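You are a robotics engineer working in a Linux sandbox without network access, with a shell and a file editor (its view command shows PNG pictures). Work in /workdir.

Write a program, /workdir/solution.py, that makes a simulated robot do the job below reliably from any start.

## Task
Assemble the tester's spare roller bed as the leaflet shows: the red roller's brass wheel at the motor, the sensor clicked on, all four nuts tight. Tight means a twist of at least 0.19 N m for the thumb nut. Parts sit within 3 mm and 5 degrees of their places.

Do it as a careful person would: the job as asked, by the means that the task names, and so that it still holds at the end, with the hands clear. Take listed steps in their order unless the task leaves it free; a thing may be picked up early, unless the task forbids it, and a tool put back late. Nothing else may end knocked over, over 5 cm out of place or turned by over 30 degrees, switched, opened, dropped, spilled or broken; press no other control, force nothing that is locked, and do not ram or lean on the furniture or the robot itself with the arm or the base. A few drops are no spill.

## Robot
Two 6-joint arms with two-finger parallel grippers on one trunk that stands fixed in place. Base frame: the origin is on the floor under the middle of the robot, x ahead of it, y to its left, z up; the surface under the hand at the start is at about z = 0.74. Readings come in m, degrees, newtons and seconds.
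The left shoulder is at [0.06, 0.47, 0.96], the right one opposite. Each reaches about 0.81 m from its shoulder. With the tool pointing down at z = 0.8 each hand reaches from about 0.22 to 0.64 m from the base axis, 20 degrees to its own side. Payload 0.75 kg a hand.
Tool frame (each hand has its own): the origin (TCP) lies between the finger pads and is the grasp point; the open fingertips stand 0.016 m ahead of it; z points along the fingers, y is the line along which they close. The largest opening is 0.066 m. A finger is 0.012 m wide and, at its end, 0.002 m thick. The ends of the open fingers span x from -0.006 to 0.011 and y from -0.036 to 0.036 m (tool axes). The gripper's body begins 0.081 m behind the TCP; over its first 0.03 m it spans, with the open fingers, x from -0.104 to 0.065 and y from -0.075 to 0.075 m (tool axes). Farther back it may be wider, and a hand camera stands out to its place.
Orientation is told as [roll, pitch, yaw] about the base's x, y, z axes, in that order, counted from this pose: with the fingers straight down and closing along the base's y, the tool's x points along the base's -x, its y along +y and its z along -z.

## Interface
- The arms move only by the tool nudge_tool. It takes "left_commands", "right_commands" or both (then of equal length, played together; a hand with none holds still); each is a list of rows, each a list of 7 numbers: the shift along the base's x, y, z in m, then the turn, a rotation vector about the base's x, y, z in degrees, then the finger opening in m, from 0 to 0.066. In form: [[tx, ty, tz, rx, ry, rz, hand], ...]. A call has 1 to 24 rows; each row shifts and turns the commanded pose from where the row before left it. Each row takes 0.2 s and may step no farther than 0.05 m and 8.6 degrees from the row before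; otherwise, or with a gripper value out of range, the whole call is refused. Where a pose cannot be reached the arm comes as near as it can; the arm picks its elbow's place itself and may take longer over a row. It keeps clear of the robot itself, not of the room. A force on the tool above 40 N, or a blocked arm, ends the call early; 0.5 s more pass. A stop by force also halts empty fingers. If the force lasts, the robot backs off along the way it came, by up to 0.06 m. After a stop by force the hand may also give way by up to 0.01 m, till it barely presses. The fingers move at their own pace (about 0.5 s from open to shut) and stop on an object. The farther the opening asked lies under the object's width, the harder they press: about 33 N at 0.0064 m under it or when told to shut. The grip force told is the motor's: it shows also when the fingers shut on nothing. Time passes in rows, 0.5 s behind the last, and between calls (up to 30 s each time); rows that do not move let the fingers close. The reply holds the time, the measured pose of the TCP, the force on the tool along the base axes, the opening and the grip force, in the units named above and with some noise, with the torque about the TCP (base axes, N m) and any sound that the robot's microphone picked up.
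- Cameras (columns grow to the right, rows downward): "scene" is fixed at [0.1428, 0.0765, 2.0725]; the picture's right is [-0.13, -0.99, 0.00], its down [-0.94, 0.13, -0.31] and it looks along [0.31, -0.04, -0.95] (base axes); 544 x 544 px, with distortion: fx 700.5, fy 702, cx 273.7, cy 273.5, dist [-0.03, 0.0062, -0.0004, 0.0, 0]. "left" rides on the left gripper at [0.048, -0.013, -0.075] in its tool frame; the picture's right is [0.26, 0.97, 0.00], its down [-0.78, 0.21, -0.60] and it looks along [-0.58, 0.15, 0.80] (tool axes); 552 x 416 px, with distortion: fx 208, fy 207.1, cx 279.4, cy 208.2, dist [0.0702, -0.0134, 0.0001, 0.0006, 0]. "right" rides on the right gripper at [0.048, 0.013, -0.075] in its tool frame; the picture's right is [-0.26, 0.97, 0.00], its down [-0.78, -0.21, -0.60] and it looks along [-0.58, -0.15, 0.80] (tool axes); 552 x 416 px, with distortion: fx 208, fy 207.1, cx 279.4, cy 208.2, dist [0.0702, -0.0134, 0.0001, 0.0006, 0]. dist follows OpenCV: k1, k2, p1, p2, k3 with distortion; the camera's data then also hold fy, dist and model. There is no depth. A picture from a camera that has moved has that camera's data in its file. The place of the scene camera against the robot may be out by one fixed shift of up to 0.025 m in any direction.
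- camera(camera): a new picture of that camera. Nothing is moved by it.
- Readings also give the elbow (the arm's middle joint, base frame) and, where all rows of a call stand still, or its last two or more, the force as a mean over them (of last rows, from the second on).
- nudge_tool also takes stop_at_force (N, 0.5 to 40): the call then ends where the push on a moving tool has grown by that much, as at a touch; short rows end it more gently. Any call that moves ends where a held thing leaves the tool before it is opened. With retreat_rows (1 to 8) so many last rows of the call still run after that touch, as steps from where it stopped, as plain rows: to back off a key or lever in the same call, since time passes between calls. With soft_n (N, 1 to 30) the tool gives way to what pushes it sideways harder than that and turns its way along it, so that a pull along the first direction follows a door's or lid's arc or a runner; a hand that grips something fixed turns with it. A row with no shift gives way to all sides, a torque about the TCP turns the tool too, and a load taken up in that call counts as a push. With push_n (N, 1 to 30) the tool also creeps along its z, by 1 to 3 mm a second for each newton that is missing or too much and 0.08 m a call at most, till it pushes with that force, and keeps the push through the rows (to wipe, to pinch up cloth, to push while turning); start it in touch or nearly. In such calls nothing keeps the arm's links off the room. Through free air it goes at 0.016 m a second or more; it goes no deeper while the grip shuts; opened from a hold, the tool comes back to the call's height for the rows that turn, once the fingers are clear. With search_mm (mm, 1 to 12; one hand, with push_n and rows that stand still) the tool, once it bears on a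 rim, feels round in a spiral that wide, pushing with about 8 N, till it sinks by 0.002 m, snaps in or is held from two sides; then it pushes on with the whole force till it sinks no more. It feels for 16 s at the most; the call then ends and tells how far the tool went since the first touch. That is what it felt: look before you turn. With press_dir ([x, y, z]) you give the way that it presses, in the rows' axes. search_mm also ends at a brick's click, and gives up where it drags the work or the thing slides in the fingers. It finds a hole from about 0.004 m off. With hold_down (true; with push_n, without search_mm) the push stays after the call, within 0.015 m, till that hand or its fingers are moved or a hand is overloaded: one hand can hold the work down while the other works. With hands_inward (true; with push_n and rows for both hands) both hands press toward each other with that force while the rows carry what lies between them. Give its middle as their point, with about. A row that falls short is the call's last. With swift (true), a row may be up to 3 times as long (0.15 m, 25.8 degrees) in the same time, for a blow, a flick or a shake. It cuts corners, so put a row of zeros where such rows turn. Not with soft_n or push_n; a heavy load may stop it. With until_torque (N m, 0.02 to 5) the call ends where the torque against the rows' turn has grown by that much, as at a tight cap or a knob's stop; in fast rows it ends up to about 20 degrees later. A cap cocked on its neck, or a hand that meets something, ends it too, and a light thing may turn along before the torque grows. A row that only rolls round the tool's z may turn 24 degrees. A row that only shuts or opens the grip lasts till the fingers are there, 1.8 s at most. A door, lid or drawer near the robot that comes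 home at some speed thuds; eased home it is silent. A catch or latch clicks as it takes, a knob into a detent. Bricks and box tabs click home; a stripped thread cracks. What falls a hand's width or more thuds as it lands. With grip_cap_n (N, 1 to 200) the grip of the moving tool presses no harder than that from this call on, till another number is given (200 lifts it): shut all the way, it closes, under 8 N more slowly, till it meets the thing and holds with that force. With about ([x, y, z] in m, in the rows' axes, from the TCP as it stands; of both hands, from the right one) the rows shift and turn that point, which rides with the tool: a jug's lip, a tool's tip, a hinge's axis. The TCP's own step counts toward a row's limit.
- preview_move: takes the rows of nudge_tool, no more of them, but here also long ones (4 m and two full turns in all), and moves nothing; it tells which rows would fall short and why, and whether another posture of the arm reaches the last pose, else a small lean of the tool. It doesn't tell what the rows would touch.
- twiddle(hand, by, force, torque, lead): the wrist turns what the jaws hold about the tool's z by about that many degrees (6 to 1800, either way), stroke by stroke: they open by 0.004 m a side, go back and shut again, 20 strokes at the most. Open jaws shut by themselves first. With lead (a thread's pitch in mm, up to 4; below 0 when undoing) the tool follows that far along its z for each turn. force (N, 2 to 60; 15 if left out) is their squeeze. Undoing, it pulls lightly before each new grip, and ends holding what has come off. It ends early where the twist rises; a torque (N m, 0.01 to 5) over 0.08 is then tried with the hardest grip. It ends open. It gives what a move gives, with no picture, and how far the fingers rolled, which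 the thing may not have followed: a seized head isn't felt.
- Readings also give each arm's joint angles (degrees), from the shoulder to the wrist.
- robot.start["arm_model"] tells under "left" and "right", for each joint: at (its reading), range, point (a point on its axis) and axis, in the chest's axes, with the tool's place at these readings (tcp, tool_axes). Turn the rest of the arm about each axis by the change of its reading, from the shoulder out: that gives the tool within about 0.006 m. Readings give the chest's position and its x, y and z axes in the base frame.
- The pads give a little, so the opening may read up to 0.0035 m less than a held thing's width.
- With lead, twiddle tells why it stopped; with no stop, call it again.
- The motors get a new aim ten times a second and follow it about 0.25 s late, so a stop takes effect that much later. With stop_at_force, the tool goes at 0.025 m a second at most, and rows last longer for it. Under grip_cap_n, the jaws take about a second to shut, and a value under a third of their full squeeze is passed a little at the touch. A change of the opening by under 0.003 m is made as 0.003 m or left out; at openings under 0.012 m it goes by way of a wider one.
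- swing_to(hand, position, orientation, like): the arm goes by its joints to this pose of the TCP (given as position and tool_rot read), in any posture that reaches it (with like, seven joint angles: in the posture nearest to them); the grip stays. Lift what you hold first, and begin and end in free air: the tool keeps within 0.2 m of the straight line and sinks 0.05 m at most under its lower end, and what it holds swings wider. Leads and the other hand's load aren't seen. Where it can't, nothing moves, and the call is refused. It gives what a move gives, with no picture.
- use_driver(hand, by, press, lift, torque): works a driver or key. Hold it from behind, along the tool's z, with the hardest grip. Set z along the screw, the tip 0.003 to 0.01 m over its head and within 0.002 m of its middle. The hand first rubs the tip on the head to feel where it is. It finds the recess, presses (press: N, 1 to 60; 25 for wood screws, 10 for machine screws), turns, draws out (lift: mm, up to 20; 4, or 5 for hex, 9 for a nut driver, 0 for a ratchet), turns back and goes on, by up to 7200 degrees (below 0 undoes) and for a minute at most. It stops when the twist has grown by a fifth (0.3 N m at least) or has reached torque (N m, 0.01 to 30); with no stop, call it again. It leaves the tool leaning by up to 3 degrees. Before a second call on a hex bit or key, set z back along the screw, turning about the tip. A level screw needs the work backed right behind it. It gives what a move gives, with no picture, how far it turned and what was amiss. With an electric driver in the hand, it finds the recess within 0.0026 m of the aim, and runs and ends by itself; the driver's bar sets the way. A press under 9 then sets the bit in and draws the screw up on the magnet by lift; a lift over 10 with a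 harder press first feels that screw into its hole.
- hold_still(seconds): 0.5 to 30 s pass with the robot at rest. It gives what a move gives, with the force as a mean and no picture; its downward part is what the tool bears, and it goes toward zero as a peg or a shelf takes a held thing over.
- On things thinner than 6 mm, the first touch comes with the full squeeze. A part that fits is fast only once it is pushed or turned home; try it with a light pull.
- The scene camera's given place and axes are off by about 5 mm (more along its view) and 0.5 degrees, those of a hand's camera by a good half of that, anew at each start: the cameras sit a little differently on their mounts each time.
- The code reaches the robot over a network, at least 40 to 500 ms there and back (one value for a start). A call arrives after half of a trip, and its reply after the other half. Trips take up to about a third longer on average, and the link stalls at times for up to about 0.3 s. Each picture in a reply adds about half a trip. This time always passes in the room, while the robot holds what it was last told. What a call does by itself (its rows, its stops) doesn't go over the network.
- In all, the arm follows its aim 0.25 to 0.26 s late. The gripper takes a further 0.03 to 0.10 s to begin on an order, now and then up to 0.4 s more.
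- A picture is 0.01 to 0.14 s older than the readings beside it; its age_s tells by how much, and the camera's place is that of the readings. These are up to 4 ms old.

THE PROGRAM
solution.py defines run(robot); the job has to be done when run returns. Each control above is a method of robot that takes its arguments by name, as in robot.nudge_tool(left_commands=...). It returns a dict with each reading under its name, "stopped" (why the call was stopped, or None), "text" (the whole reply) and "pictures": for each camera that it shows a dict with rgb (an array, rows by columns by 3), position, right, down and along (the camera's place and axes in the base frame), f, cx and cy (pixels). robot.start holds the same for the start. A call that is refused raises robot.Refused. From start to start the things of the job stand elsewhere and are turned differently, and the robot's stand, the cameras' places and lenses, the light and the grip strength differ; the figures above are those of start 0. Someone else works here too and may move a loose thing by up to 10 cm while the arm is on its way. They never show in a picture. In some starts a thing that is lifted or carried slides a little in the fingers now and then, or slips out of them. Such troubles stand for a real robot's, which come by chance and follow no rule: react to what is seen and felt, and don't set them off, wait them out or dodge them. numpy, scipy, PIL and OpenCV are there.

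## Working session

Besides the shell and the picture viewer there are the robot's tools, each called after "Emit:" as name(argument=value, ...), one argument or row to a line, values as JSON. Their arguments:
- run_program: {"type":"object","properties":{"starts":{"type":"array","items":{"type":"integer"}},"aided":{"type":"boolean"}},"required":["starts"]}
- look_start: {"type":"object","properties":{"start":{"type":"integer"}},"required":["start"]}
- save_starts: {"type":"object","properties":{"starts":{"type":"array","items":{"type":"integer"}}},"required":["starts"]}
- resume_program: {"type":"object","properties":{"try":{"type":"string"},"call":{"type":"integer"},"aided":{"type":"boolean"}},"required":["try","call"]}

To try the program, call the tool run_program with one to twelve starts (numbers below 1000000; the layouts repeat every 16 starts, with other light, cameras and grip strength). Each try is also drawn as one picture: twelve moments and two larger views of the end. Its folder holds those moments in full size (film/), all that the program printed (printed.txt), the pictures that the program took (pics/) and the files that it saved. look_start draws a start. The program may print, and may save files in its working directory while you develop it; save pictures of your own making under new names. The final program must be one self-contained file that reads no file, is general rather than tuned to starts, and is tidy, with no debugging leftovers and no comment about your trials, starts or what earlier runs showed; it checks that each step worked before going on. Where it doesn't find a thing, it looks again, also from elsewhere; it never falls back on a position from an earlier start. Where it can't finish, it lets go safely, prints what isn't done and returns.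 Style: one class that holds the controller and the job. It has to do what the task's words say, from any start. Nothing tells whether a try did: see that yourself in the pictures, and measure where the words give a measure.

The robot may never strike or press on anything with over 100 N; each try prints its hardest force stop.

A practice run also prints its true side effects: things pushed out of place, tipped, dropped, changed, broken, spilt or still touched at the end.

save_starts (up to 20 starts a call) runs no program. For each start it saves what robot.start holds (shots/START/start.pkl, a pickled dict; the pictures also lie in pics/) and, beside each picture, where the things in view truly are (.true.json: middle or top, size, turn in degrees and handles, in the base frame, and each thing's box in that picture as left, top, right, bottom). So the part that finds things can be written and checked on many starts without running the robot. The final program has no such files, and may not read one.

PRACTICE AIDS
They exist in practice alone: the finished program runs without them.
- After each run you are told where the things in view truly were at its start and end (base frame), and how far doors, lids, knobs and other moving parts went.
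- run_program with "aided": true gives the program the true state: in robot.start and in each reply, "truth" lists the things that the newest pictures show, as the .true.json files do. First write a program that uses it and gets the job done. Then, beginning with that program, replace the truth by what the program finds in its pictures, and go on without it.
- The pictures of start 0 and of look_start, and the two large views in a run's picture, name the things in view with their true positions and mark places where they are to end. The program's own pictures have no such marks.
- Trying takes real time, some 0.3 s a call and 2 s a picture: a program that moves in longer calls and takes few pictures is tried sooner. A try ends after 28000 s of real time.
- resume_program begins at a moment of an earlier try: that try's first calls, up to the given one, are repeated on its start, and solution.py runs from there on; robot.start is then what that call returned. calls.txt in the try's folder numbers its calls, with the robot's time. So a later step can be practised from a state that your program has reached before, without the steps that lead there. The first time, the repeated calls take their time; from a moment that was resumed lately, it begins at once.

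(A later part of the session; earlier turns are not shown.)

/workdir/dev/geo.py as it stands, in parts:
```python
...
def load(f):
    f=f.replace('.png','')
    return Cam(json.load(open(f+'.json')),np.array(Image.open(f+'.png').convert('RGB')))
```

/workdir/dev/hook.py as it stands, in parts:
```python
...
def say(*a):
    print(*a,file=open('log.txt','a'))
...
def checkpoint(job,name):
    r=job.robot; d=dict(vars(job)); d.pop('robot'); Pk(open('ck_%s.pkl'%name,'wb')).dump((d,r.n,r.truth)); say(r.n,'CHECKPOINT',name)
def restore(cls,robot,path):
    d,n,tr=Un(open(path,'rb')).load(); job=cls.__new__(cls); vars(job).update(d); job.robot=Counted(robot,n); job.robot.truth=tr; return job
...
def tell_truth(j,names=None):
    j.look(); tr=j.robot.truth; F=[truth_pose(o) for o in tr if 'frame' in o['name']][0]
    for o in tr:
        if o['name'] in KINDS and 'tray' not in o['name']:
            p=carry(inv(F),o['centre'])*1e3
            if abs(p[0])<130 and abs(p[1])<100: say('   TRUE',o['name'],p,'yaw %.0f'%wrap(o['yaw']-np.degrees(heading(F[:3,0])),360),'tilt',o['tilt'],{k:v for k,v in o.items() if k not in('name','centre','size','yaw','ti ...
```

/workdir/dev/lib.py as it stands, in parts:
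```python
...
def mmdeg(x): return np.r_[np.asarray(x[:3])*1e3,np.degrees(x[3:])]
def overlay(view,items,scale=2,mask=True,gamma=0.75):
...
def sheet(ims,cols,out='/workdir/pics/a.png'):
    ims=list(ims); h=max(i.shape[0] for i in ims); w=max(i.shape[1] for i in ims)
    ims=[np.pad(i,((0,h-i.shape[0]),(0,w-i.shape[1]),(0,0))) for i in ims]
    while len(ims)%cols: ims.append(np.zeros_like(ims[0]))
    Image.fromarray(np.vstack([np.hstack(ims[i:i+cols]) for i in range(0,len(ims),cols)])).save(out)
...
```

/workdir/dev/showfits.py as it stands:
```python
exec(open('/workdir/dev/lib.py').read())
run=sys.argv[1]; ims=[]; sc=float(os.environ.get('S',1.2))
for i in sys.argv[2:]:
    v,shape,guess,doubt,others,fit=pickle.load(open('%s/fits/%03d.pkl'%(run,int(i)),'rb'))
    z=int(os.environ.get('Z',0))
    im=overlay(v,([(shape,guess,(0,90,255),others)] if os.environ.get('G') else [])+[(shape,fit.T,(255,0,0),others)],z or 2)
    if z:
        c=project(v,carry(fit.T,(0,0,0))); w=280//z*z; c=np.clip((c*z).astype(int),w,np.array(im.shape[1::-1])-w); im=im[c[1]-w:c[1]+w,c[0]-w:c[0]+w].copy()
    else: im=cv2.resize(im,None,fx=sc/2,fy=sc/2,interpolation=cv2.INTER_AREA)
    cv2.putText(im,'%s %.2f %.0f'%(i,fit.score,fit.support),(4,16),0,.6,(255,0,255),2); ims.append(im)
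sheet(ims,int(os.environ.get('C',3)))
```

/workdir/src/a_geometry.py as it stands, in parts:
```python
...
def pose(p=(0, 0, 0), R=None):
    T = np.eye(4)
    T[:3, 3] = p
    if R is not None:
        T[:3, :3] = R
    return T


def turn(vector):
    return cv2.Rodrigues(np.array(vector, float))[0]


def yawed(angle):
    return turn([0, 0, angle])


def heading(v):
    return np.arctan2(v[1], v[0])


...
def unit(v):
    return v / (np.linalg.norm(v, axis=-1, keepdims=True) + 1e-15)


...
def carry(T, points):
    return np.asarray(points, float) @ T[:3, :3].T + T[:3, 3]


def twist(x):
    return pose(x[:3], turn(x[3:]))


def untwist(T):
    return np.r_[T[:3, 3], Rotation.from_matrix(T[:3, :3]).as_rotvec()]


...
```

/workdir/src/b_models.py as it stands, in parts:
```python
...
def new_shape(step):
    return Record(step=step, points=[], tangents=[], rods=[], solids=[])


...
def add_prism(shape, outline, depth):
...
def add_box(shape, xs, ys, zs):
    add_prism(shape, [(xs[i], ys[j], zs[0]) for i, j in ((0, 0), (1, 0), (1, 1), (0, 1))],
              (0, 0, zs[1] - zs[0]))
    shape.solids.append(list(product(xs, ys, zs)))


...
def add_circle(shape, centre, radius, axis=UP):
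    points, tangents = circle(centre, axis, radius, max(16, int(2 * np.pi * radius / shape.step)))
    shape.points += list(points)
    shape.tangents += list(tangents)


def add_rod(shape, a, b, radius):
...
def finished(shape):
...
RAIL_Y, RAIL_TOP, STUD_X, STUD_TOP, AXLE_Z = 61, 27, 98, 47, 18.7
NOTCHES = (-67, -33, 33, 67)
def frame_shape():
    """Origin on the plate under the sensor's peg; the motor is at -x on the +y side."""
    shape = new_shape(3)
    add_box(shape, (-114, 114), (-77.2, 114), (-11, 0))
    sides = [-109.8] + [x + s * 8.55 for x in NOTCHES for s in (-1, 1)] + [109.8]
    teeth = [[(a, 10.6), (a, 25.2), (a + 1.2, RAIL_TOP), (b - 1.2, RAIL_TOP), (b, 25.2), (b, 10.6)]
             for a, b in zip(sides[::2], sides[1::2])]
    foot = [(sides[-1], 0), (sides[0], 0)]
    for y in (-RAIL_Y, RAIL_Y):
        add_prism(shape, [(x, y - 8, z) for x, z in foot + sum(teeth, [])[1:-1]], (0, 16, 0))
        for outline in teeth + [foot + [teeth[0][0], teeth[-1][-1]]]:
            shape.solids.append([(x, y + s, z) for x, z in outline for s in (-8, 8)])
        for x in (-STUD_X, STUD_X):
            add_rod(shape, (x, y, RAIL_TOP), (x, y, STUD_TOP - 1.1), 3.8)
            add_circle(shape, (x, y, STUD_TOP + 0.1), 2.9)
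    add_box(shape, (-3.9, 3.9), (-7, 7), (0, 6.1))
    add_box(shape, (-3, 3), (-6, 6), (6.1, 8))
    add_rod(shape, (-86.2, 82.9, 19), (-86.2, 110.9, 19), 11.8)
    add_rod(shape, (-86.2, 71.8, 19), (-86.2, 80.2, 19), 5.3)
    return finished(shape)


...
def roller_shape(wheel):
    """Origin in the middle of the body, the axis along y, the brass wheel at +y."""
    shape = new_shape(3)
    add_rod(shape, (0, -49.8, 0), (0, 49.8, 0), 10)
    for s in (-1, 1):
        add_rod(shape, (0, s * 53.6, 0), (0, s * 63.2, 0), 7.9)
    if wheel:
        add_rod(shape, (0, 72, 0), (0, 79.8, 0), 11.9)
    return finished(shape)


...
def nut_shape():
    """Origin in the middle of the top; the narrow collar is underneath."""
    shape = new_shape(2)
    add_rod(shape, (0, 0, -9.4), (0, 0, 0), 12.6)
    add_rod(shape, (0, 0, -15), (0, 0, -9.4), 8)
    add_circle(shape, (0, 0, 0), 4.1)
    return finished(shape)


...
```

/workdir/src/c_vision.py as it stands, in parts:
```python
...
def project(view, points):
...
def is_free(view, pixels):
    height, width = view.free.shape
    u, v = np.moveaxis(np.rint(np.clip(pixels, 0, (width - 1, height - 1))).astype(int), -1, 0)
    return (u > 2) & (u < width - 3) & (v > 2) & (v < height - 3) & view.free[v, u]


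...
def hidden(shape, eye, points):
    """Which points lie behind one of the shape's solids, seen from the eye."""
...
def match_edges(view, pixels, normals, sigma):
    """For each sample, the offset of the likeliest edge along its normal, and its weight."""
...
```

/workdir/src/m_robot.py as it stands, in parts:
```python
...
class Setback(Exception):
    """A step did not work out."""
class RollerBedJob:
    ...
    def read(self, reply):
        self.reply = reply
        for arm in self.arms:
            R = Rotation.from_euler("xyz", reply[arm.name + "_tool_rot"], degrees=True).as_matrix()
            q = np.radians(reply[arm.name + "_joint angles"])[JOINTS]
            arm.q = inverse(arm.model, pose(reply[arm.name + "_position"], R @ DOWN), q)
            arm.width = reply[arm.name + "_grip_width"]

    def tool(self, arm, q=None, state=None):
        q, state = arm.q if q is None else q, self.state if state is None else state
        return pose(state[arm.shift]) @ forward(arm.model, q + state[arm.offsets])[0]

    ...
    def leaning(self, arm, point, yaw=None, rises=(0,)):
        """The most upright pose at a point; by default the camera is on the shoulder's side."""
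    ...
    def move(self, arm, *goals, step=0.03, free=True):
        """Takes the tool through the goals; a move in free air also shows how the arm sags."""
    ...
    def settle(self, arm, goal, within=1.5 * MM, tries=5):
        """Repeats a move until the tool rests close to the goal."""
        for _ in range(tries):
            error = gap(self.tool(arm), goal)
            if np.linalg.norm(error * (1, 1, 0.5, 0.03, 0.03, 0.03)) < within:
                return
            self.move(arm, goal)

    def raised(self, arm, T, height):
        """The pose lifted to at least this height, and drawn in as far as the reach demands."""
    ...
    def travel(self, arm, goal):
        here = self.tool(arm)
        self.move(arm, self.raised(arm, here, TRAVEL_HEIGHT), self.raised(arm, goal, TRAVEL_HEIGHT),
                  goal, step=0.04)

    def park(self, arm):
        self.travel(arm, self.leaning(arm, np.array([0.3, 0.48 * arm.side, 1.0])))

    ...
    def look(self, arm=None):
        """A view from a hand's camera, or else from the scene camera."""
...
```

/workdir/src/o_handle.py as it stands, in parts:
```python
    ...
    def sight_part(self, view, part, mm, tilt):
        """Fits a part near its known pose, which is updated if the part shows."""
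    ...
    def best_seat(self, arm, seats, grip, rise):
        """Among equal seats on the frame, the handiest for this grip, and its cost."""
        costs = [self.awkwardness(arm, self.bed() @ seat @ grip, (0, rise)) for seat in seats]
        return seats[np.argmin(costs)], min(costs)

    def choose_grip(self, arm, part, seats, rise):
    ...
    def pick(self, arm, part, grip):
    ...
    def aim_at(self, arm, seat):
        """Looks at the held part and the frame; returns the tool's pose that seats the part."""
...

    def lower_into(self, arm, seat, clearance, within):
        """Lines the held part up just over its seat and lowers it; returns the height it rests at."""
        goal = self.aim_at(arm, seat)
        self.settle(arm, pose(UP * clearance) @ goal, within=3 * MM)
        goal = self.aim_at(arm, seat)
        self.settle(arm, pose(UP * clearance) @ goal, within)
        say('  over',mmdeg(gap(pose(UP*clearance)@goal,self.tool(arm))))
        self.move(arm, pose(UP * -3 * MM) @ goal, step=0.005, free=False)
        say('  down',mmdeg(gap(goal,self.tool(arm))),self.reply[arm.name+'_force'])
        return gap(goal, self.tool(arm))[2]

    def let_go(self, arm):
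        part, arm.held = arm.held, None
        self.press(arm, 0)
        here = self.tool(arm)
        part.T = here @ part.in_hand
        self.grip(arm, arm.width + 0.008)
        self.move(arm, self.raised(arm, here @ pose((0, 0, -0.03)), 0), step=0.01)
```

View /workdir/pics/a.png

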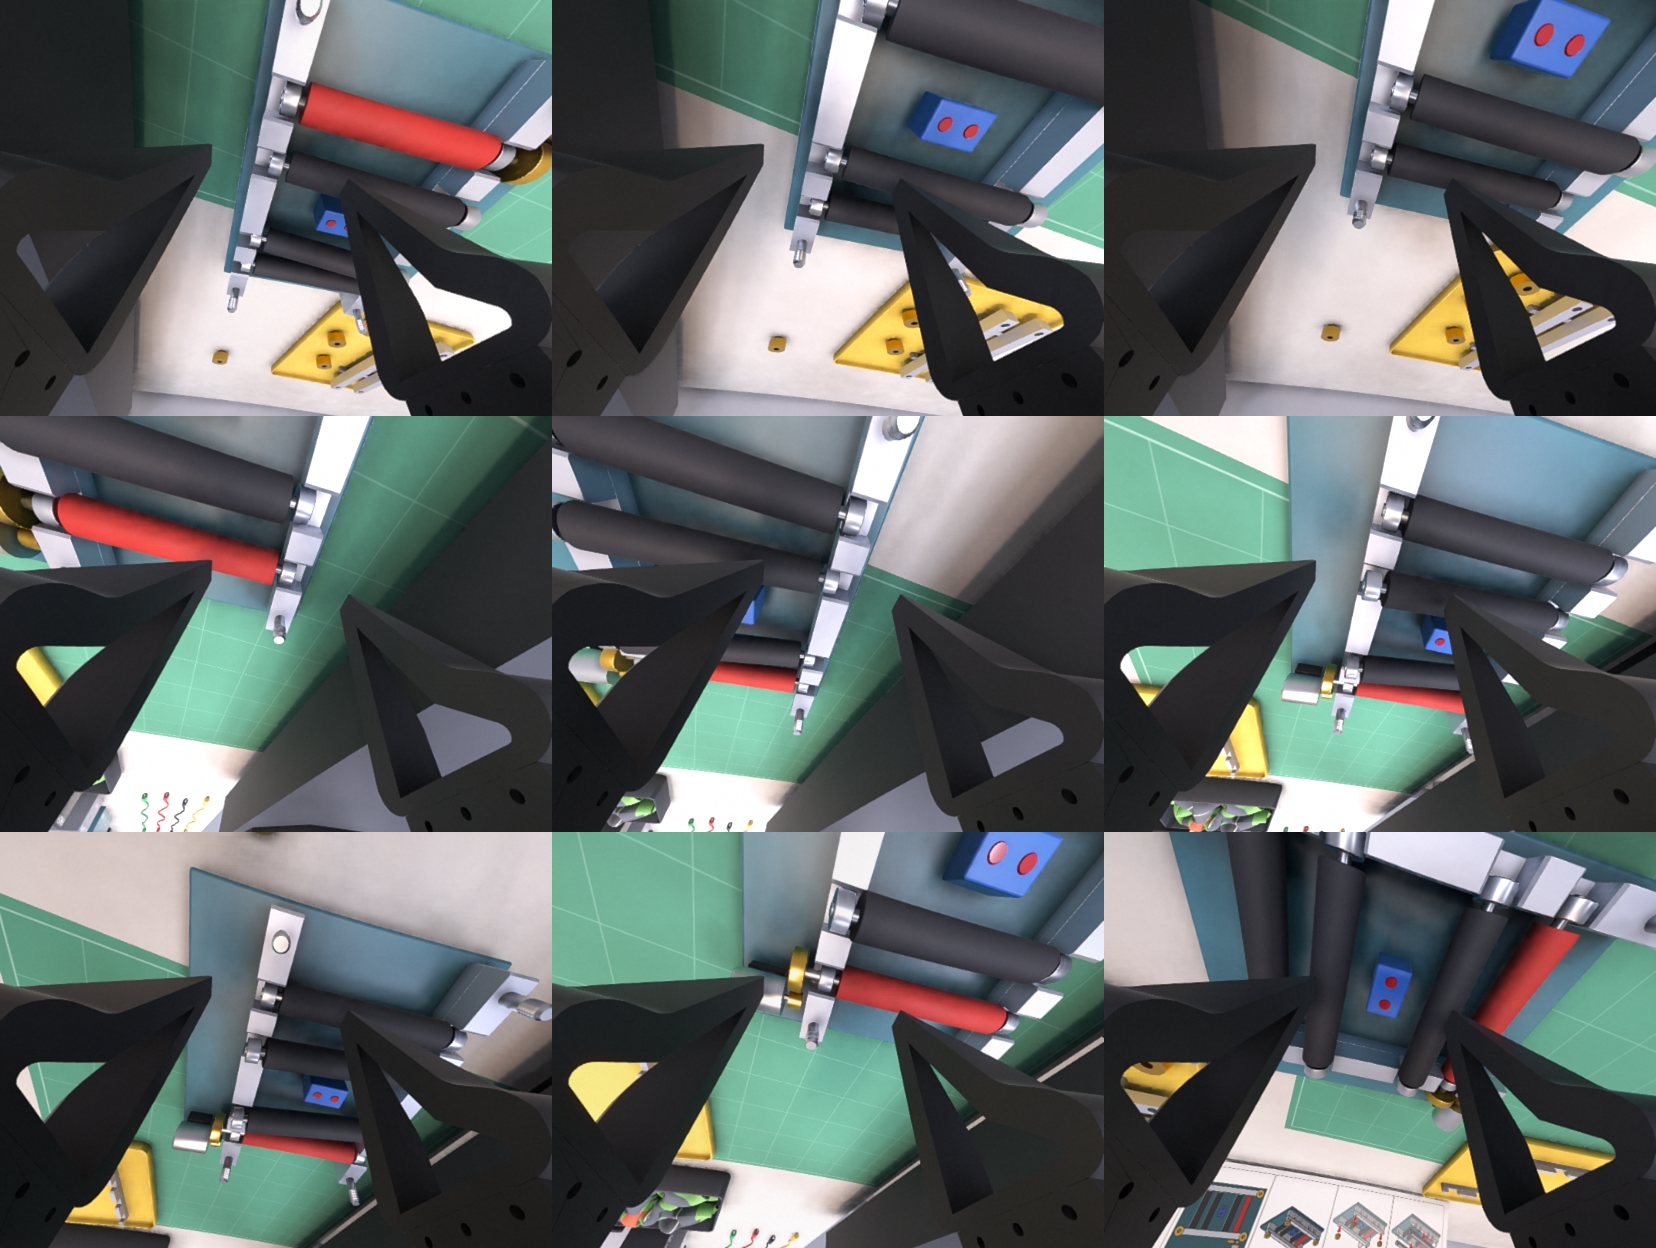

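```bash
cd /workdir; python3 - <<'E'
exec(open('/workdir/dev/lib.py').read())
fs=sorted(glob.glob('runs/020_start2/pics/*left.png'))[-10:]
def crop(i,x,y,w=130,z=4):
    im=np.array(Image.open(fs[i]).convert('RGB'))[y:y+w,x:x+w]
    return cv2.resize(im,None,fx=z,fy=z,interpolation=cv2.INTER_CUBIC)
sheet([crop(0,230,60),crop(2,240,60),crop(5,230,70),crop(7,210,40),crop(8,410,280),crop(8,370,10)],3)
E
```

```text
(no output)
```

View /workdir/pics/a.png

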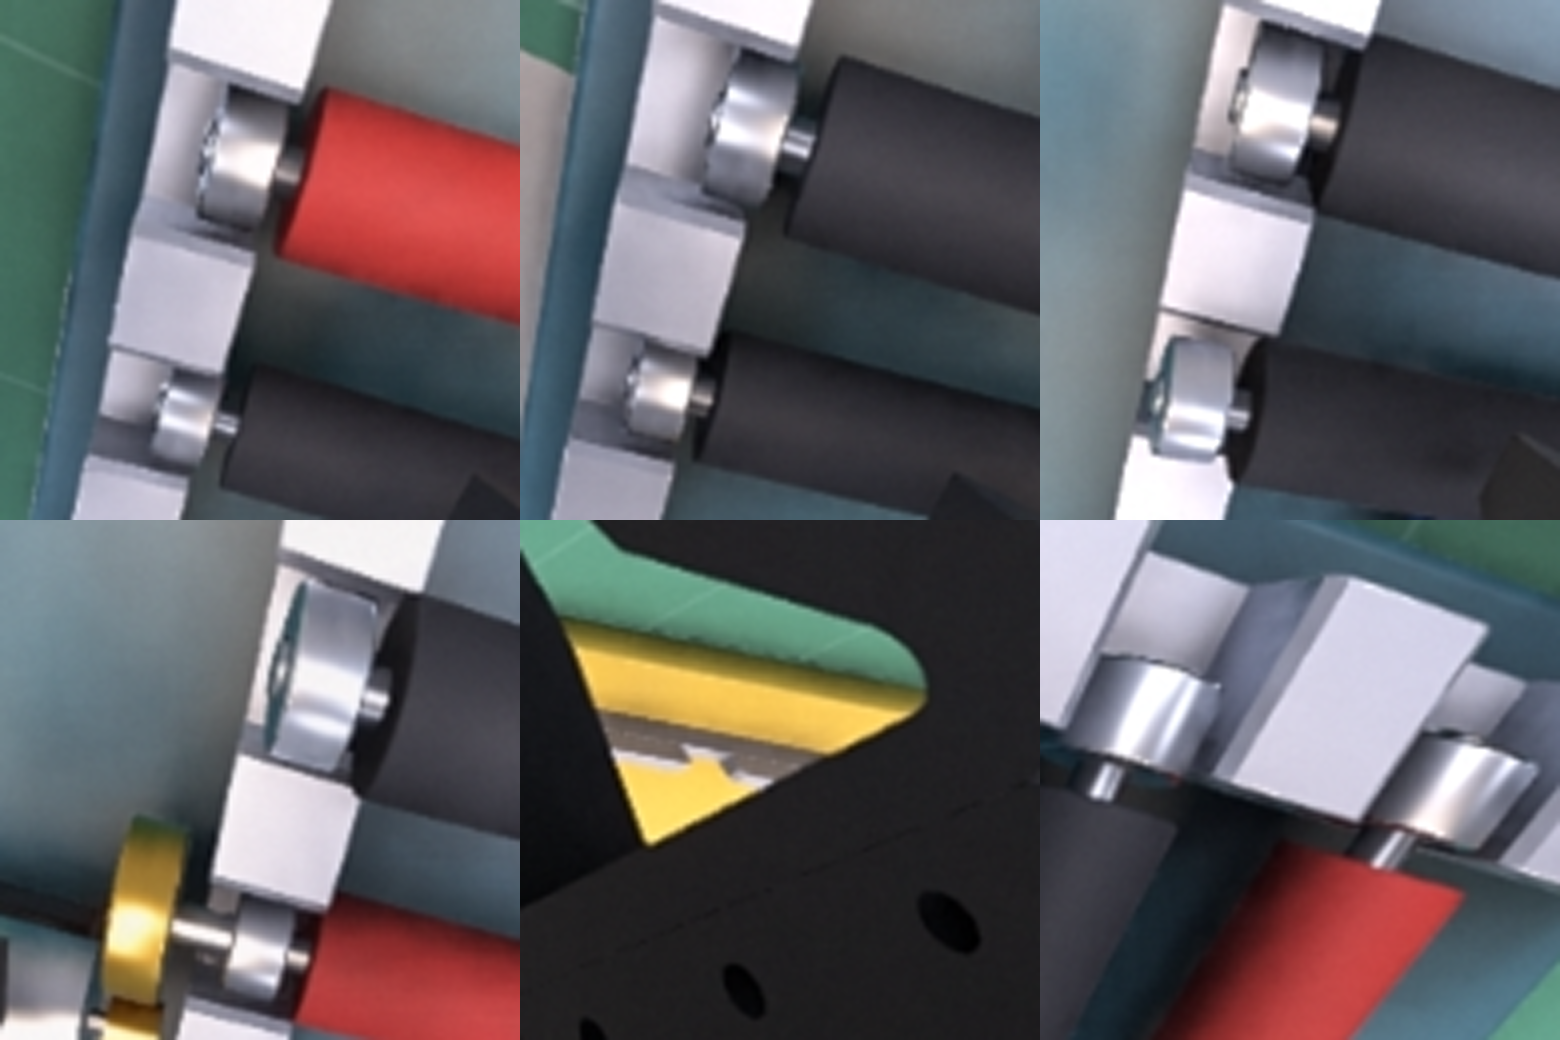

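```bash
cd /workdir; cat > dev/ba2.py <<'E'
exec(open('/workdir/dev/lib.py').read())
def all_edges(shape,T):
    eye=inv(T)[:3,3]; P,Tn=[shape.points],[shape.tangents]
    for spine,axis,radius in shape.rods:
        s=eye-spine[0]; s-=axis*(s@axis); ratio=min(0.95,radius/np.linalg.norm(s))
        side=np.cross(axis,unit(s))*np.sqrt(1-ratio**2)
        P+=[spine+radius*(unit(s)*ratio+k*side) for k in(-1,1)]; Tn.append(np.tile(axis,(2*len(spine),1)))
    return np.concatenate(P),np.concatenate(Tn)
def load_view(path):
    v,shape,guess,doubt,others,fit=pickle.load(open(path,'rb'))
    v.image=cv2.GaussianBlur(np.sqrt(v.rgb.astype(np.float32)/255+0.02),(0,0),0.6); return v,fit.T
def adjust(builders,params,views,cams,objs,free_objs,sigmas=(2,1.5,1,1,.7,.7,.7,.7),prior=2.0,obj_doubt=None):
    """builders: name->f(params); views; cams: pose of world in each view; objs: list of (name,T,view ids or None)"""
    names=list(params); p0=np.array([params[n] for n in names],float); p=p0.copy()
    nv,no,npar=len(views),len(objs),len(names); N=6*nv+6*no+npar
    for sigma in sigmas:
        mk=lambda p:{k:b(Record(**dict(zip(names,p)))) for k,b in builders.items()}
        S=mk(p); dS=[mk(p+1e-4*e) for e in np.eye(npar)]
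        A=np.zeros((N,N)); g=np.zeros(N); rs=[]
        for i,v in enumerate(views):
            here=[(k,o) for k,o in enumerate(objs) if o[2] is None or i in o[2]]
            for k,(name,To,_) in here:
                T=cams[i]@To; P,Tn=all_edges(S[name],T); ok=np.ones(len(P),bool); eye=inv(T)[:3,3]
                for k2,(n2,T2,_) in here:
                    back=inv(T2)@To; ok&=~hidden(S[n2],carry(back,eye),carry(back,P))
                ah=carry(T,P); px=project(v,ah); al=project(v,ah+1e-4*Tn@T[:3,:3].T)-px
                ok&=is_free(v,px)&(ah[:,2]>.015)&(np.linalg.norm(al,axis=1)*ah[:,2]>.2e-4*v.focus[0])
                if ok.sum()<5: continue
                P,px,n=P[ok],px[ok],unit(al[ok])[:,::-1]*(-1,1)
                off,w=match_edges(v,px,n,sigma)
                sl=np.einsum('nkj,nj->nk',project(v,carry(T,P[:,None]+1e-5*np.eye(3)))-px[:,None],n)*1e5
                J=np.zeros((len(P),N)); J[:,6*nv+6*k:6*nv+6*k+6]=np.c_[sl,np.cross(P,sl)]*(k in free_objs)
                sw=sl@To[:3,:3].T; J[:,6*i:6*i+6]=np.c_[sw,np.cross(carry(To,P),sw)]
                for m in range(npar):
                    Q=all_edges(dS[m][name],T)[0]
                    if len(Q)==len(ok): J[:,6*(nv+no)+m]=((Q[ok]-P)*sl).sum(1)*1e4
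                W=J.T*w/(2*sigma)**2; A+=W@J; g+=W@off; rs.append(np.c_[off,w])
        D=np.r_[np.tile([1e4]*3+[1e2]*3,nv),np.tile(obj_doubt if obj_doubt is not None else [1e5]*3+[1e3]*3,no),[1/prior**2]*npar]
        g[-npar:]-=(p-p0)/prior**2
        C=np.linalg.inv(A+np.diag(D)); x=C@g
        cams[:]=[c@twist(x[6*i:6*i+6]) for i,c in enumerate(cams)]
        for k in free_objs: objs[k]=(objs[k][0],objs[k][1]@twist(x[6*nv+6*k:6*nv+6*k+6]),objs[k][2])
        p+=x[-npar:]; r=np.vstack(rs)
    print('score %.3f rms %.3f'%(r[:,1].mean(),np.sqrt((r[:,0]**2*r[:,1]).sum()/r[:,1].sum())))
    print(', '.join('%s %.2f(%.2f)'%t for t in zip(names,p,np.sqrt(np.diag(C)[-npar:]))))
    return mk(p)
def frame_of(q):
    shape=new_shape(3)
    add_box(shape,(-q.px,q.px),(-q.py0,q.py1),(-q.ph,q.pz))
    sides=[-q.rl]+[x+s*q.nw for x in (-q.n2,-q.n1,q.n1,q.n2) for s in(-1,1)]+[q.rl]
    teeth=[[(a,q.nz),(a,q.cz),(a+q.cx,27),(b-q.cx,27),(b,q.cz),(b,q.nz)] for a,b in zip(sides[::2],sides[1::2])]
    teeth[0][1:3]=[(-q.rl,26.9),(-q.rl+.1,27)]; teeth[-1][3:5]=[(q.rl-.1,27),(q.rl,26.9)]
    foot=[(sides[-1],q.rz),(sides[0],q.rz)]
    for s in(-1,1):
        add_prism(shape,[(x,s*q.ri,z) for x,z in foot+sum(teeth,[])[1:-1]],(0,s*(q.ro-q.ri),0))
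        for o in teeth+[foot+[teeth[0][0],teeth[-1][-1]]]: shape.solids.append([(x,s*y,z) for x,z in o for y in(q.ri,q.ro)])
        for x in(-98,98):
            add_rod(shape,(x,s*q.sy,27),(x,s*q.sy,q.sz),q.sr); add_circle(shape,(x,s*q.sy,q.st),q.str)
    return finished(shape)
FRAME=dict(px=114,py0=77.2,py1=114,ph=11,pz=0,rl=109.8,nw=8.55,n1=33,n2=67,nz=10.6,cz=25.2,cx=1.2,rz=0,ri=53,ro=69,sy=61,sz=45.9,sr=3.8,st=47.1,str=2.9)
def roller_of(q,wheel):
    shape=new_shape(1.5)
    add_rod(shape,(0,-q.bl,0),(0,q.bl,0),q.br)
    for s in(-1,1): add_rod(shape,(0,s*q.b0,0),(0,s*q.b1,0),q.rr)
    if wheel: add_rod(shape,(0,q.w0,0),(0,q.w1,0),q.wr)
    return finished(shape)
ROLLER=dict(bl=50.3,br=10,b0=54,b1=62,rr=7.9,w0=72,w1=79.8,wr=12)
E
cat > dev/t20.py <<'E'
exec(open('/workdir/dev/ba2.py').read())
views,cams=map(list,zip(*[load_view('runs/020_start2/fits/%03d.pkl'%i) for i in range(10)]))
objs=[('frame',pose(),None),('red',pose((-.067,.001,.0187)),None),('idle',pose((.067,-.001,.0187)),None),
 ('idle',pose((-.033,.002,.0245),turn((.09,0,0))),None),('idle',pose((.033,.002,.0245),turn((.09,0,0))),None)]
B=dict(frame=frame_of,red=lambda q:roller_of(q,1),idle=lambda q:roller_of(q,0))
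S=adjust(B,{**FRAME,**ROLLER},views,cams,objs,[1,2,3,4],sigmas=(3,3,2,2,1.5,1,1,.7,.7,.7))
for o in objs: print(mmdeg(untwist(o[1])))
ims=[]
for i,(x,y) in zip((0,2,5,7,8,6),((230,60),(240,60),(230,70),(210,40),(370,10),(200,60))):
    v=views[i]; ims.append(overlay(v,[(S[n],cams[i]@T,(255,0,0) if k else (0,200,0),[(S[m],inv(T)@U) for m,U,_ in objs if U is not T]) for k,(n,T,_) in enumerate(objs)],4,False,1)[4*y:4*y+520,4*x:4*x+520])
sheet(ims,3)
E
time python3 dev/t20.py
```

```text
score 0.750 rms 0.322
px 113.48(0.11), py0 76.91(0.10), py1 113.63(0.17), ph 11.00(2.00), pz 0.17(0.16), rl 110.02(0.13), nw 8.41(0.04), n1 33.07(0.05), n2 67.09(0.06), nz 10.63(0.23), cz 25.17(0.13), cx 1.40(0.05), rz 0.62(0.13), ri 52.88(0.06), ro 68.96(0.06), sy 60.97(0.07), sz 46.09(0.15), sr 3.70(0.05), st 47.10(0.14), str 2.97(0.06), bl 51.29(0.05), br 9.95(0.02), b0 55.07(0.06), b1 62.74(0.07), rr 7.88(0.04), w0 71.71(0.12), w1 79.49(0.15), wr 12.13(0.11)
[0. 0. 0. 0. 0. 0.]
[-67.53   1.41  18.7   -0.01  -0.     0.04]
[66.83  1.43 18.68 -0.03 -0.    0.04]
[-32.87   3.41  25.52   6.14  -0.01   0.23]
[32.89  3.86 25.48  6.19  0.   -0.11]
real	0m14.957s
user	0m23.786s
sys	0m0.512s
```

View /workdir/pics/a.png

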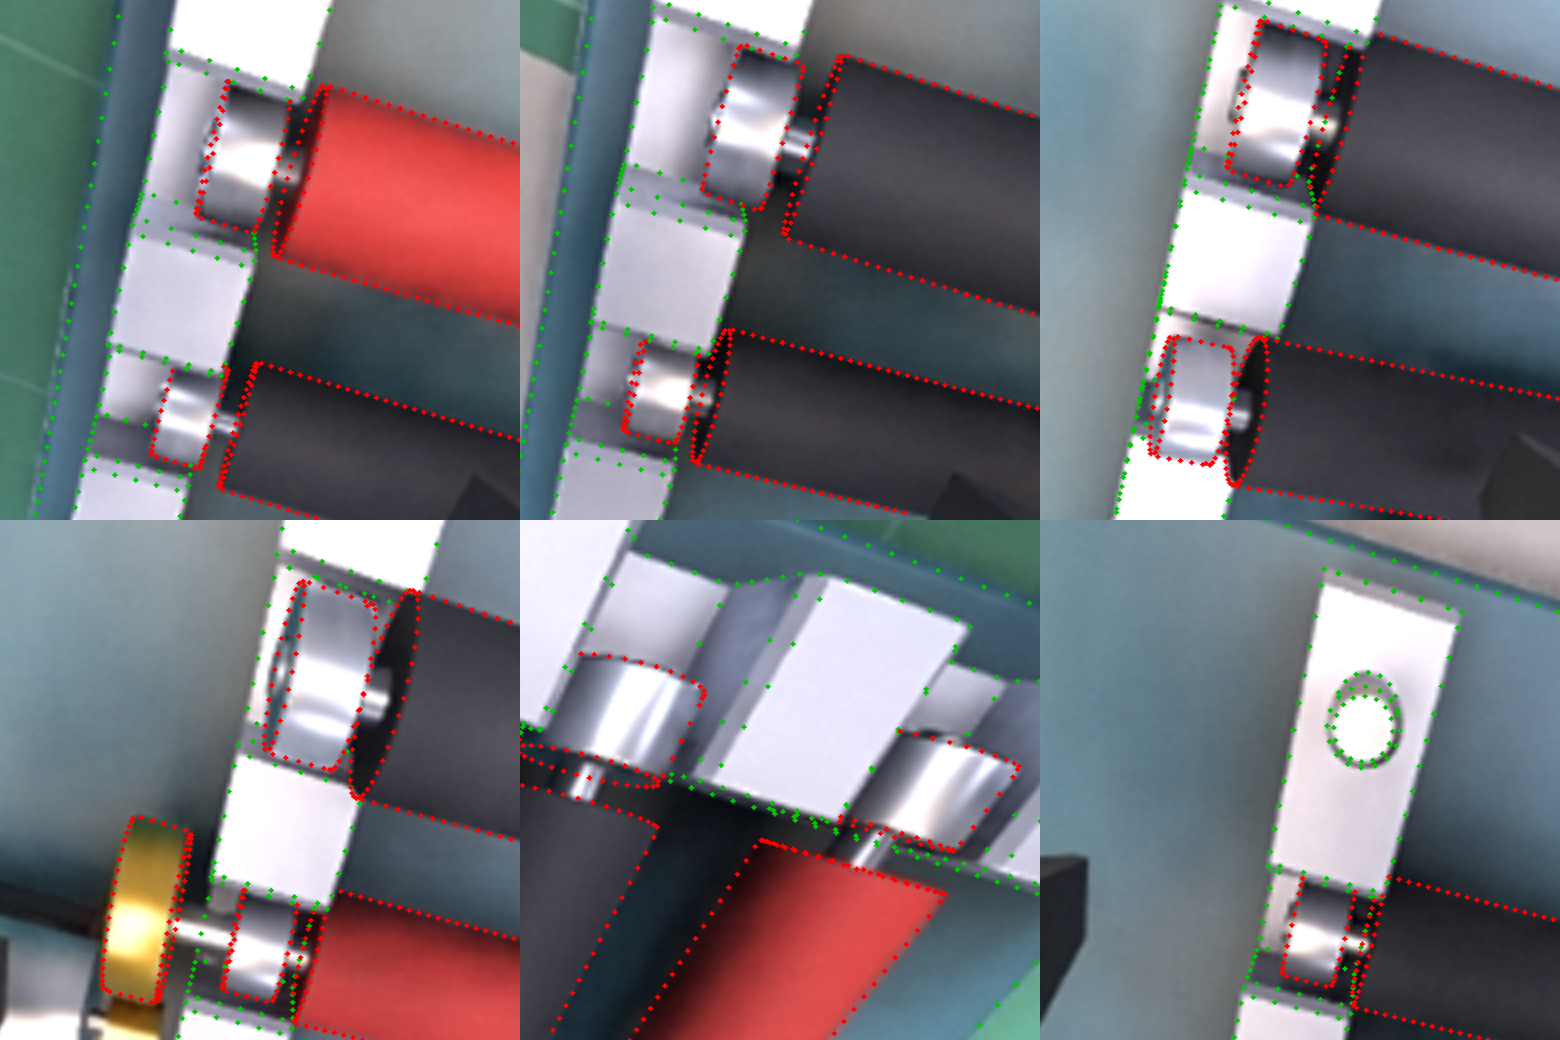

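```bash
cd /workdir; cat > solution.py <<'E'
exec(open('/workdir/dev/hook.py').read())
def run(robot):
    global JOB
    JOB=j=restore(RollerBedJob,robot,'/workdir/runs/019_start2/ck_rollers.pkl')
    a=j.right; a.opening=WIDE_OPEN
    bar=sorted([p for p in j.parts if p.kind is BAR],key=lambda p:p.T[0,3])[0]
    for (x,y,z,yaw) in [(0,-40,40,90),(70,-30,30,90),(-70,-30,30,90),(90,0,25,0),(-90,0,25,180),(0,0,40,0),(80,0,25,45)]:
        p=carry(bar.T,np.array([x,y,z])*MM)
        try:
            j.travel(a,j.leaning(a,p,heading(bar.T[:3,0])+np.radians(yaw)))
        except Setback as e: say(e); continue
        v=j.look(a); j.sight_part(v,bar,3,2)
    for nut in [p for p in j.parts if p.kind is NUT][1::2]:
      for (d,z,yaw) in [(0,40,0),(10,15,60),(25,15,-60),(-20,15,0),(0,15,130)]:
        p=carry(nut.T,(0,0,0))+yawed(np.radians(yaw))@(-d*MM,0,z*MM)
        try:
            j.travel(a,j.leaning(a,p,np.radians(yaw)))
        except Setback as e: say(e); continue
        v=j.look(a); j.sight_part(v,nut,4,(1,1,.01))
E
```

```text
(no output)
```

Emit:
resume_program(
  try="019_start2",
  call=155,
  aided=true,
)

```text
start 2: the program ran to its end; ended at 452 s after 41 calls; force stops 0; side effects: none; picture: runs/021_start2/film.png
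truly, at the start (base frame, m): roller bed frame middle [0.43, 0.048, 0.77], turned -103.0 degrees; drive roller middle [0.549, 0.302, 0.759], turned -82.0 degrees; idle roller middle [0.528, 0.396, 0.759], turned -82.0 degrees; idle roller middle [0.535, 0.349, 0.759], turned -82.0 degrees; idle roller middle [0.548, 0.254, 0.759], turned -82.0 degrees; clamp bar middle [0.53, -0.235, 0.758], turned -90.0 degrees; clamp bar middle [0.58, -0.235, 0.758], turned -90.0 degrees; speed sensor middle [0.455, -0.335, 0.756], turned -90.0 degrees; thumb nut middle [0.465, -0.133, 0.751], turned 90.0 degrees; thumb nut middle [0.443, -0.185, 0.751], turned 90.0 degrees; thumb nut middle [0.467, -0.268, 0.751], turned 48.0 degrees; thumb nut middle [0.303, -0.337, 0.747], turned -54.0 degrees; clamp tray middle [0.51, -0.235, 0.746], turned -90.0 degrees; roller tray middle [0.538, 0.324, 0.748], turned -82.0 degrees
truly, at the end (base frame, m): roller bed frame middle [0.335, 0.028, 0.77], turned -83.0 degrees; drive roller middle [0.318, 0.094, 0.772], turned -83.0 degrees; idle roller middle [0.316, 0.059, 0.778], turned -84.0 degrees; idle roller middle [0.324, -0.007, 0.778], turned -84.0 degrees; idle roller middle [0.326, -0.041, 0.772], turned -83.0 degrees; clamp bar middle [0.53, -0.235, 0.758], turned -90.0 degrees; clamp bar middle [0.58, -0.235, 0.758], turned -90.0 degrees; speed sensor middle [0.317, 0.026, 0.765], turned -83.0 degrees; thumb nut middle [0.465, -0.133, 0.751], turned 90.0 degrees; thumb nut middle [0.443, -0.185, 0.751], turned 90.0 degrees; thumb nut middle [0.467, -0.268, 0.751], turned 48.0 degrees; thumb nut middle [0.303, -0.337, 0.747], turned -54.0 degrees; clamp tray middle [0.51, -0.235, 0.746], turned -90.0 degrees; playmat middle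 [0.486, 0.562, 0.76], its own corners [[0.415, 0.656, 0.745], [0.433, 0.478, 0.746], [0.558, 0.467, 0.778], [0.546, 0.656, 0.745]], 29% lying open; mat tray middle [0.485, 0.565, 0.757], turned -90.0 degrees; roller tray middle [0.538, 0.324, 0.748], turned -82.0 degrees
```

```bash
cd /workdir; R=$(ls -d runs/* | tail -1); echo $R; cat $R/log.txt; S=0.9 C=3 python3 dev/showfits.py $R 0 1 2 3 4 6
```

```text
runs/021_start2
157 fit0 clamp bar score 0.96 sup 72 [ 0.   -3.41 -1.4   0.48  0.27 -0.5 ] 0.3s
159 fit1 clamp bar score 0.93 sup 81 [ 6.62 -0.27  0.54 -0.   -0.62 -0.42] 0.3s
161 fit2 clamp bar score 0.93 sup 81 [ 0.11 -0.23  0.22  0.03  0.18  0.08] 0.2s
163 fit3 clamp bar score 0.88 sup 75 [-1.4  -0.55 -1.83 -1.81 -0.64  0.39] 0.3s
166 fit4 clamp bar score 0.89 sup 73 [ 0.29  2.62  0.77  1.52  1.19 -0.19] 0.3s
169 fit5 clamp bar score 0.94 sup 143 [-1.03 -2.44  0.5  -0.96 -0.73 -0.  ] 0.4s
171 fit6 clamp bar score 0.92 sup 92 [ 1.49  0.49 -0.84  0.24 -0.33 -0.24] 0.3s
173 fit7 thumb nut score 0.70 sup 58 [-5.8   3.78  1.09  0.08  0.08 -0.  ] 0.2s
175 fit8 thumb nut score 0.72 sup 60 [-0.66 -1.05 -0.26 -0.23 -0.1  -0.  ] 0.2s
178 fit9 thumb nut score 0.67 sup 55 [ 1.6   1.4  -0.17 -0.21  0.26 -0.  ] 0.2s
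180 fit10 thumb nut score 0.72 sup 58 [-0.68 -0.25  0.45  0.1  -0.09  0.  ] 0.2s
183 fit11 thumb nut score 0.75 sup 61 [ 0.29 -2.29 -0.03  0.09 -0.19 -0.  ] 0.2s
186 fit12 thumb nut score 0.78 sup 63 [ 1.6  -7.11  0.16  0.03  0.04  0.  ] 0.2s
188 fit13 thumb nut score 0.76 sup 63 [ 0.65  0.44  0.8  -0.03 -0.04 -0.  ] 0.2s
191 fit14 thumb nut score 0.77 sup 64 [-2.69 -0.31  0.06  0.05  0.05  0.  ] 0.2s
193 fit15 thumb nut score 0.76 sup 60 [ 1.61 -0.09 -0.28 -0.02  0.02  0.  ] 0.2s
196 fit16 thumb nut score 0.75 sup 62 [0.7  1.93 0.28 0.13 0.   0.  ] 0.2s
```

View /workdir/pics/a.png

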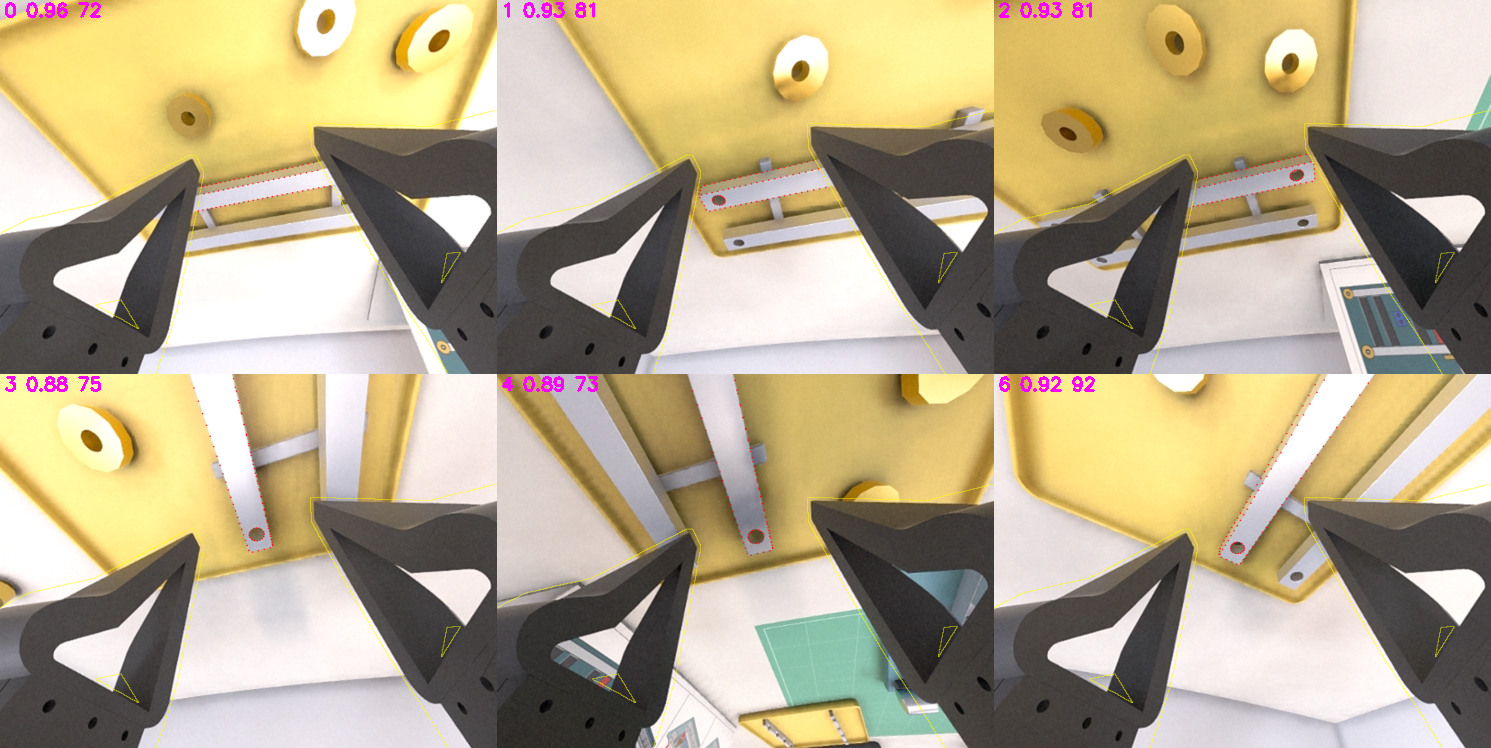

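```bash
cd /workdir; cat > dev/t21.py <<'E'
exec(open('/workdir/dev/ba2.py').read())
def bar_of(q):
    shape=new_shape(2); add_box(shape,(-q.l,q.l),(-q.w,q.w),(-q.h,0))
    for x in(-98,98): add_circle(shape,(x,0,0),q.r)
    return finished(shape)
views,cams=map(list,zip(*[load_view('runs/021_start2/fits/%03d.pkl'%i) for i in range(7)]+[load_view('runs/019_start2/fits/%03d.pkl'%i) for i in (30,31,37,38)]))
S=adjust(dict(bar=bar_of),dict(l=109.9,w=8.01,h=11.6,r=4.55),views,cams,[('bar',pose(),None)],[])
def nut_of(q):
    shape=new_shape(1.5)
    add_rod(shape,(0,0,-q.h),(0,0,0),12.6); add_rod(shape,(0,0,-q.H),(0,0,-q.h),q.c); add_circle(shape,(0,0,0),q.r)
    return finished(shape)
views,cams=map(list,zip(*[load_view('runs/021_start2/fits/%03d.pkl'%i) for i in range(7,17)]))
S=adjust(dict(nut=nut_of),dict(h=9.4,H=15,c=8,r=4.1),views,cams,[('nut',pose(),None)],[])
ims=[]
for v,T in zip(views,cams):
    c=project(v,carry(T,(0,0,-.005))).astype(int); z=4
    im=overlay(v,[(S['nut'],T,(255,0,0))],z,False,1); ims.append(im[max(0,z*(c[1]-40)):z*(c[1]+40),z*(c[0]-40):z*(c[0]+40)])
sheet(ims,5)
E
python3 dev/t21.py
```

```text
score 0.935 rms 0.171
l 109.82(0.32), w 8.04(0.15), h 11.41(0.70), r 4.55(0.13)
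score 0.737 rms 0.290
h 10.13(0.37), H 15.00(2.00), c 8.00(2.00), r 4.18(0.06)
```

View /workdir/pics/a.png

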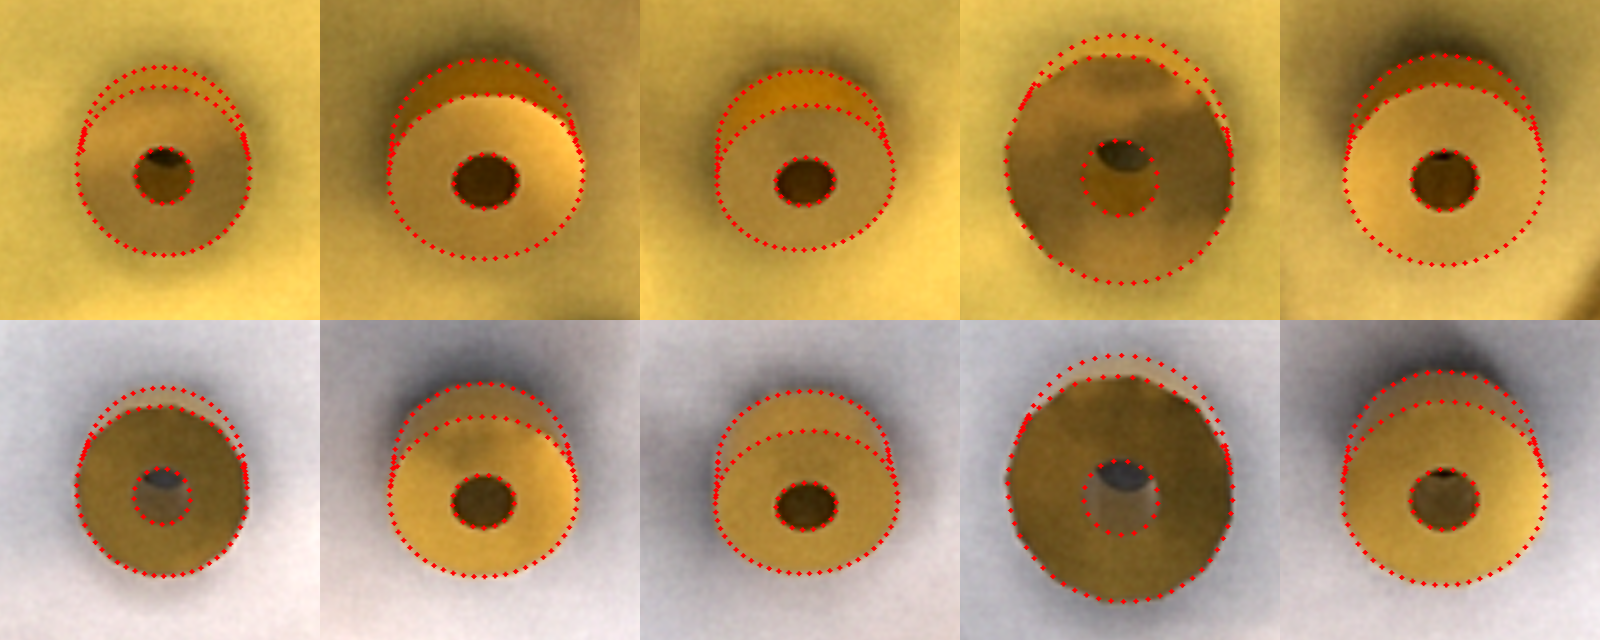

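```bash
cd /workdir; python3 - <<'E'
import re
p='src/b_models.py'; s=open(p).read()
s=s.replace("add_box(shape, (-114, 114), (-77.2, 114), (-11, 0))","add_box(shape, (-113.7, 113.7), (-77, 113.7), (-11, 0))")
s=s.replace("[-109.8] + [x + s * 8.55 for x in NOTCHES for s in (-1, 1)] + [109.8]","[-110] + [x + s * 8.45 for x in NOTCHES for s in (-1, 1)] + [110]")
s=s.replace("(a + 1.2, RAIL_TOP), (b - 1.2, RAIL_TOP)","(a + 1.4, RAIL_TOP), (b - 1.4, RAIL_TOP)")
s=s.replace("STUD_TOP - 1.1), 3.8)","STUD_TOP - 0.9), 3.75)").replace("STUD_TOP + 0.1), 2.9)","STUD_TOP + 0.1), 2.95)")
s=s.replace("(0, -49.8, 0), (0, 49.8, 0), 10)","(0, -51.3, 0), (0, 51.3, 0), 9.95)").replace("s * 53.6, 0), (0, s * 63.2","s * 55.05, 0), (0, s * 62.8").replace("(0, 72, 0), (0, 79.8, 0), 11.9","(0, 71.8, 0), (0, 79.6, 0), 12.1")
s=s.replace("(0, 0, -9.4)","(0, 0, -10)").replace("(0, 0, 0), 4.1)","(0, 0, 0), 4.15)")
open(p,'w').write(s)
p='src/o_handle.py'; s=open(p).read()
a=s.index("    def lower_into"); b=s.index("    def let_go")
s=s[:a]+'''    def lower_into(self, arm, seat, mouth, depth):
        """Lines the held part up over the mouth of its seat and lowers it by that depth."""
        self.settle(arm, pose(UP * (mouth + 0.006)) @ self.aim_at(arm, seat), within=3 * MM)
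        for _ in range(6):
            goal = self.aim_at(arm, seat)
            above = pose(UP * (mouth + 0.004)) @ goal
            self.settle(arm, above, within=0.8 * MM)
            say('  over',mmdeg(gap(above,self.tool(arm))))
            self.move(arm, pose(UP * (mouth - depth - 0.003)) @ goal, step=0.004, free=False)
            say('  down',mmdeg(gap(pose(UP*(mouth-depth))@goal,self.tool(arm))),self.reply[arm.name+'_force'])
            if gap(goal, self.tool(arm))[2] < mouth - depth + 4 * MM:
                return goal
            self.move(arm, above, step=0.004, free=False)
        raise Setback(f"the {arm.held.kind.name} won't go in")

'''+s[b:]
open(p,'w').write(s)
E
cat > dev/fetch.py <<'E'
def fetch(j,a,part,seat,rise):
    seats=[seat@s for s in part.kind.alike]
    g=j.choose_grip(a,part,seats,rise); say(part.kind.name,'grip',mmdeg(untwist(g@pose(R=DOWN))) if g is not None else None)
    for k in range(3):
        try: j.pick(a,part,g); break
        except Setback as e: say('SETBACK',e); a.held=None
    say('in hand',mmdeg(untwist(g@part.in_hand)))
    seat=j.best_seat(a,seats,g,rise)[0]; say('seat',mmdeg(untwist(seat)))
    j.travel(a,j.raised(a,j.bed()@seat@inv(part.in_hand),j.bed()[2,3]+0.085))
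    return seat
E
cat > solution.py <<'E'
exec(open('/workdir/dev/hook.py').read())
exec(open('/workdir/dev/fetch.py').read())
def run(robot):
    global JOB
    JOB=j=restore(RollerBedJob,robot,'/workdir/runs/018_start2/ck_sensor.pkl'); j.frame=frame_shape()
    a=j.left
    for part,x in zip(sorted([p for p in j.parts if 'roller' in p.kind.name],key=lambda p:p.kind is IDLE_ROLLER),NOTCHES):
        part.seat=fetch(j,a,part,pose((x*MM,0,AXLE_Z*MM)),0.03)
        j.lower_into(a,part.seat,0.014,0.014); j.let_go(a); j.fitted.append(part)
    j.park(a); 
    checkpoint(j,'rollers')
    a=j.right
    for part,y in zip(sorted([p for p in j.parts if p.kind is BAR],key=lambda p:p.T[0,3]),(RAIL_Y,-RAIL_Y)):
        part.seat=fetch(j,a,part,pose((0,y*MM,(RAIL_TOP+11.6)*MM)),0.03)
        checkpoint(j,'bar%d'%y)
        g=j.lower_into(a,part.seat,0.02,0.009)
        j.move(a,pose(UP*-.002)@g,step=0.005,free=False); say('  home',mmdeg(gap(g,j.tool(a))))
        j.let_go(a); j.fitted.append(part)
    j.park(a); tell_truth(j)
    checkpoint(j,'bars')
E
```

```text
(no output)
```

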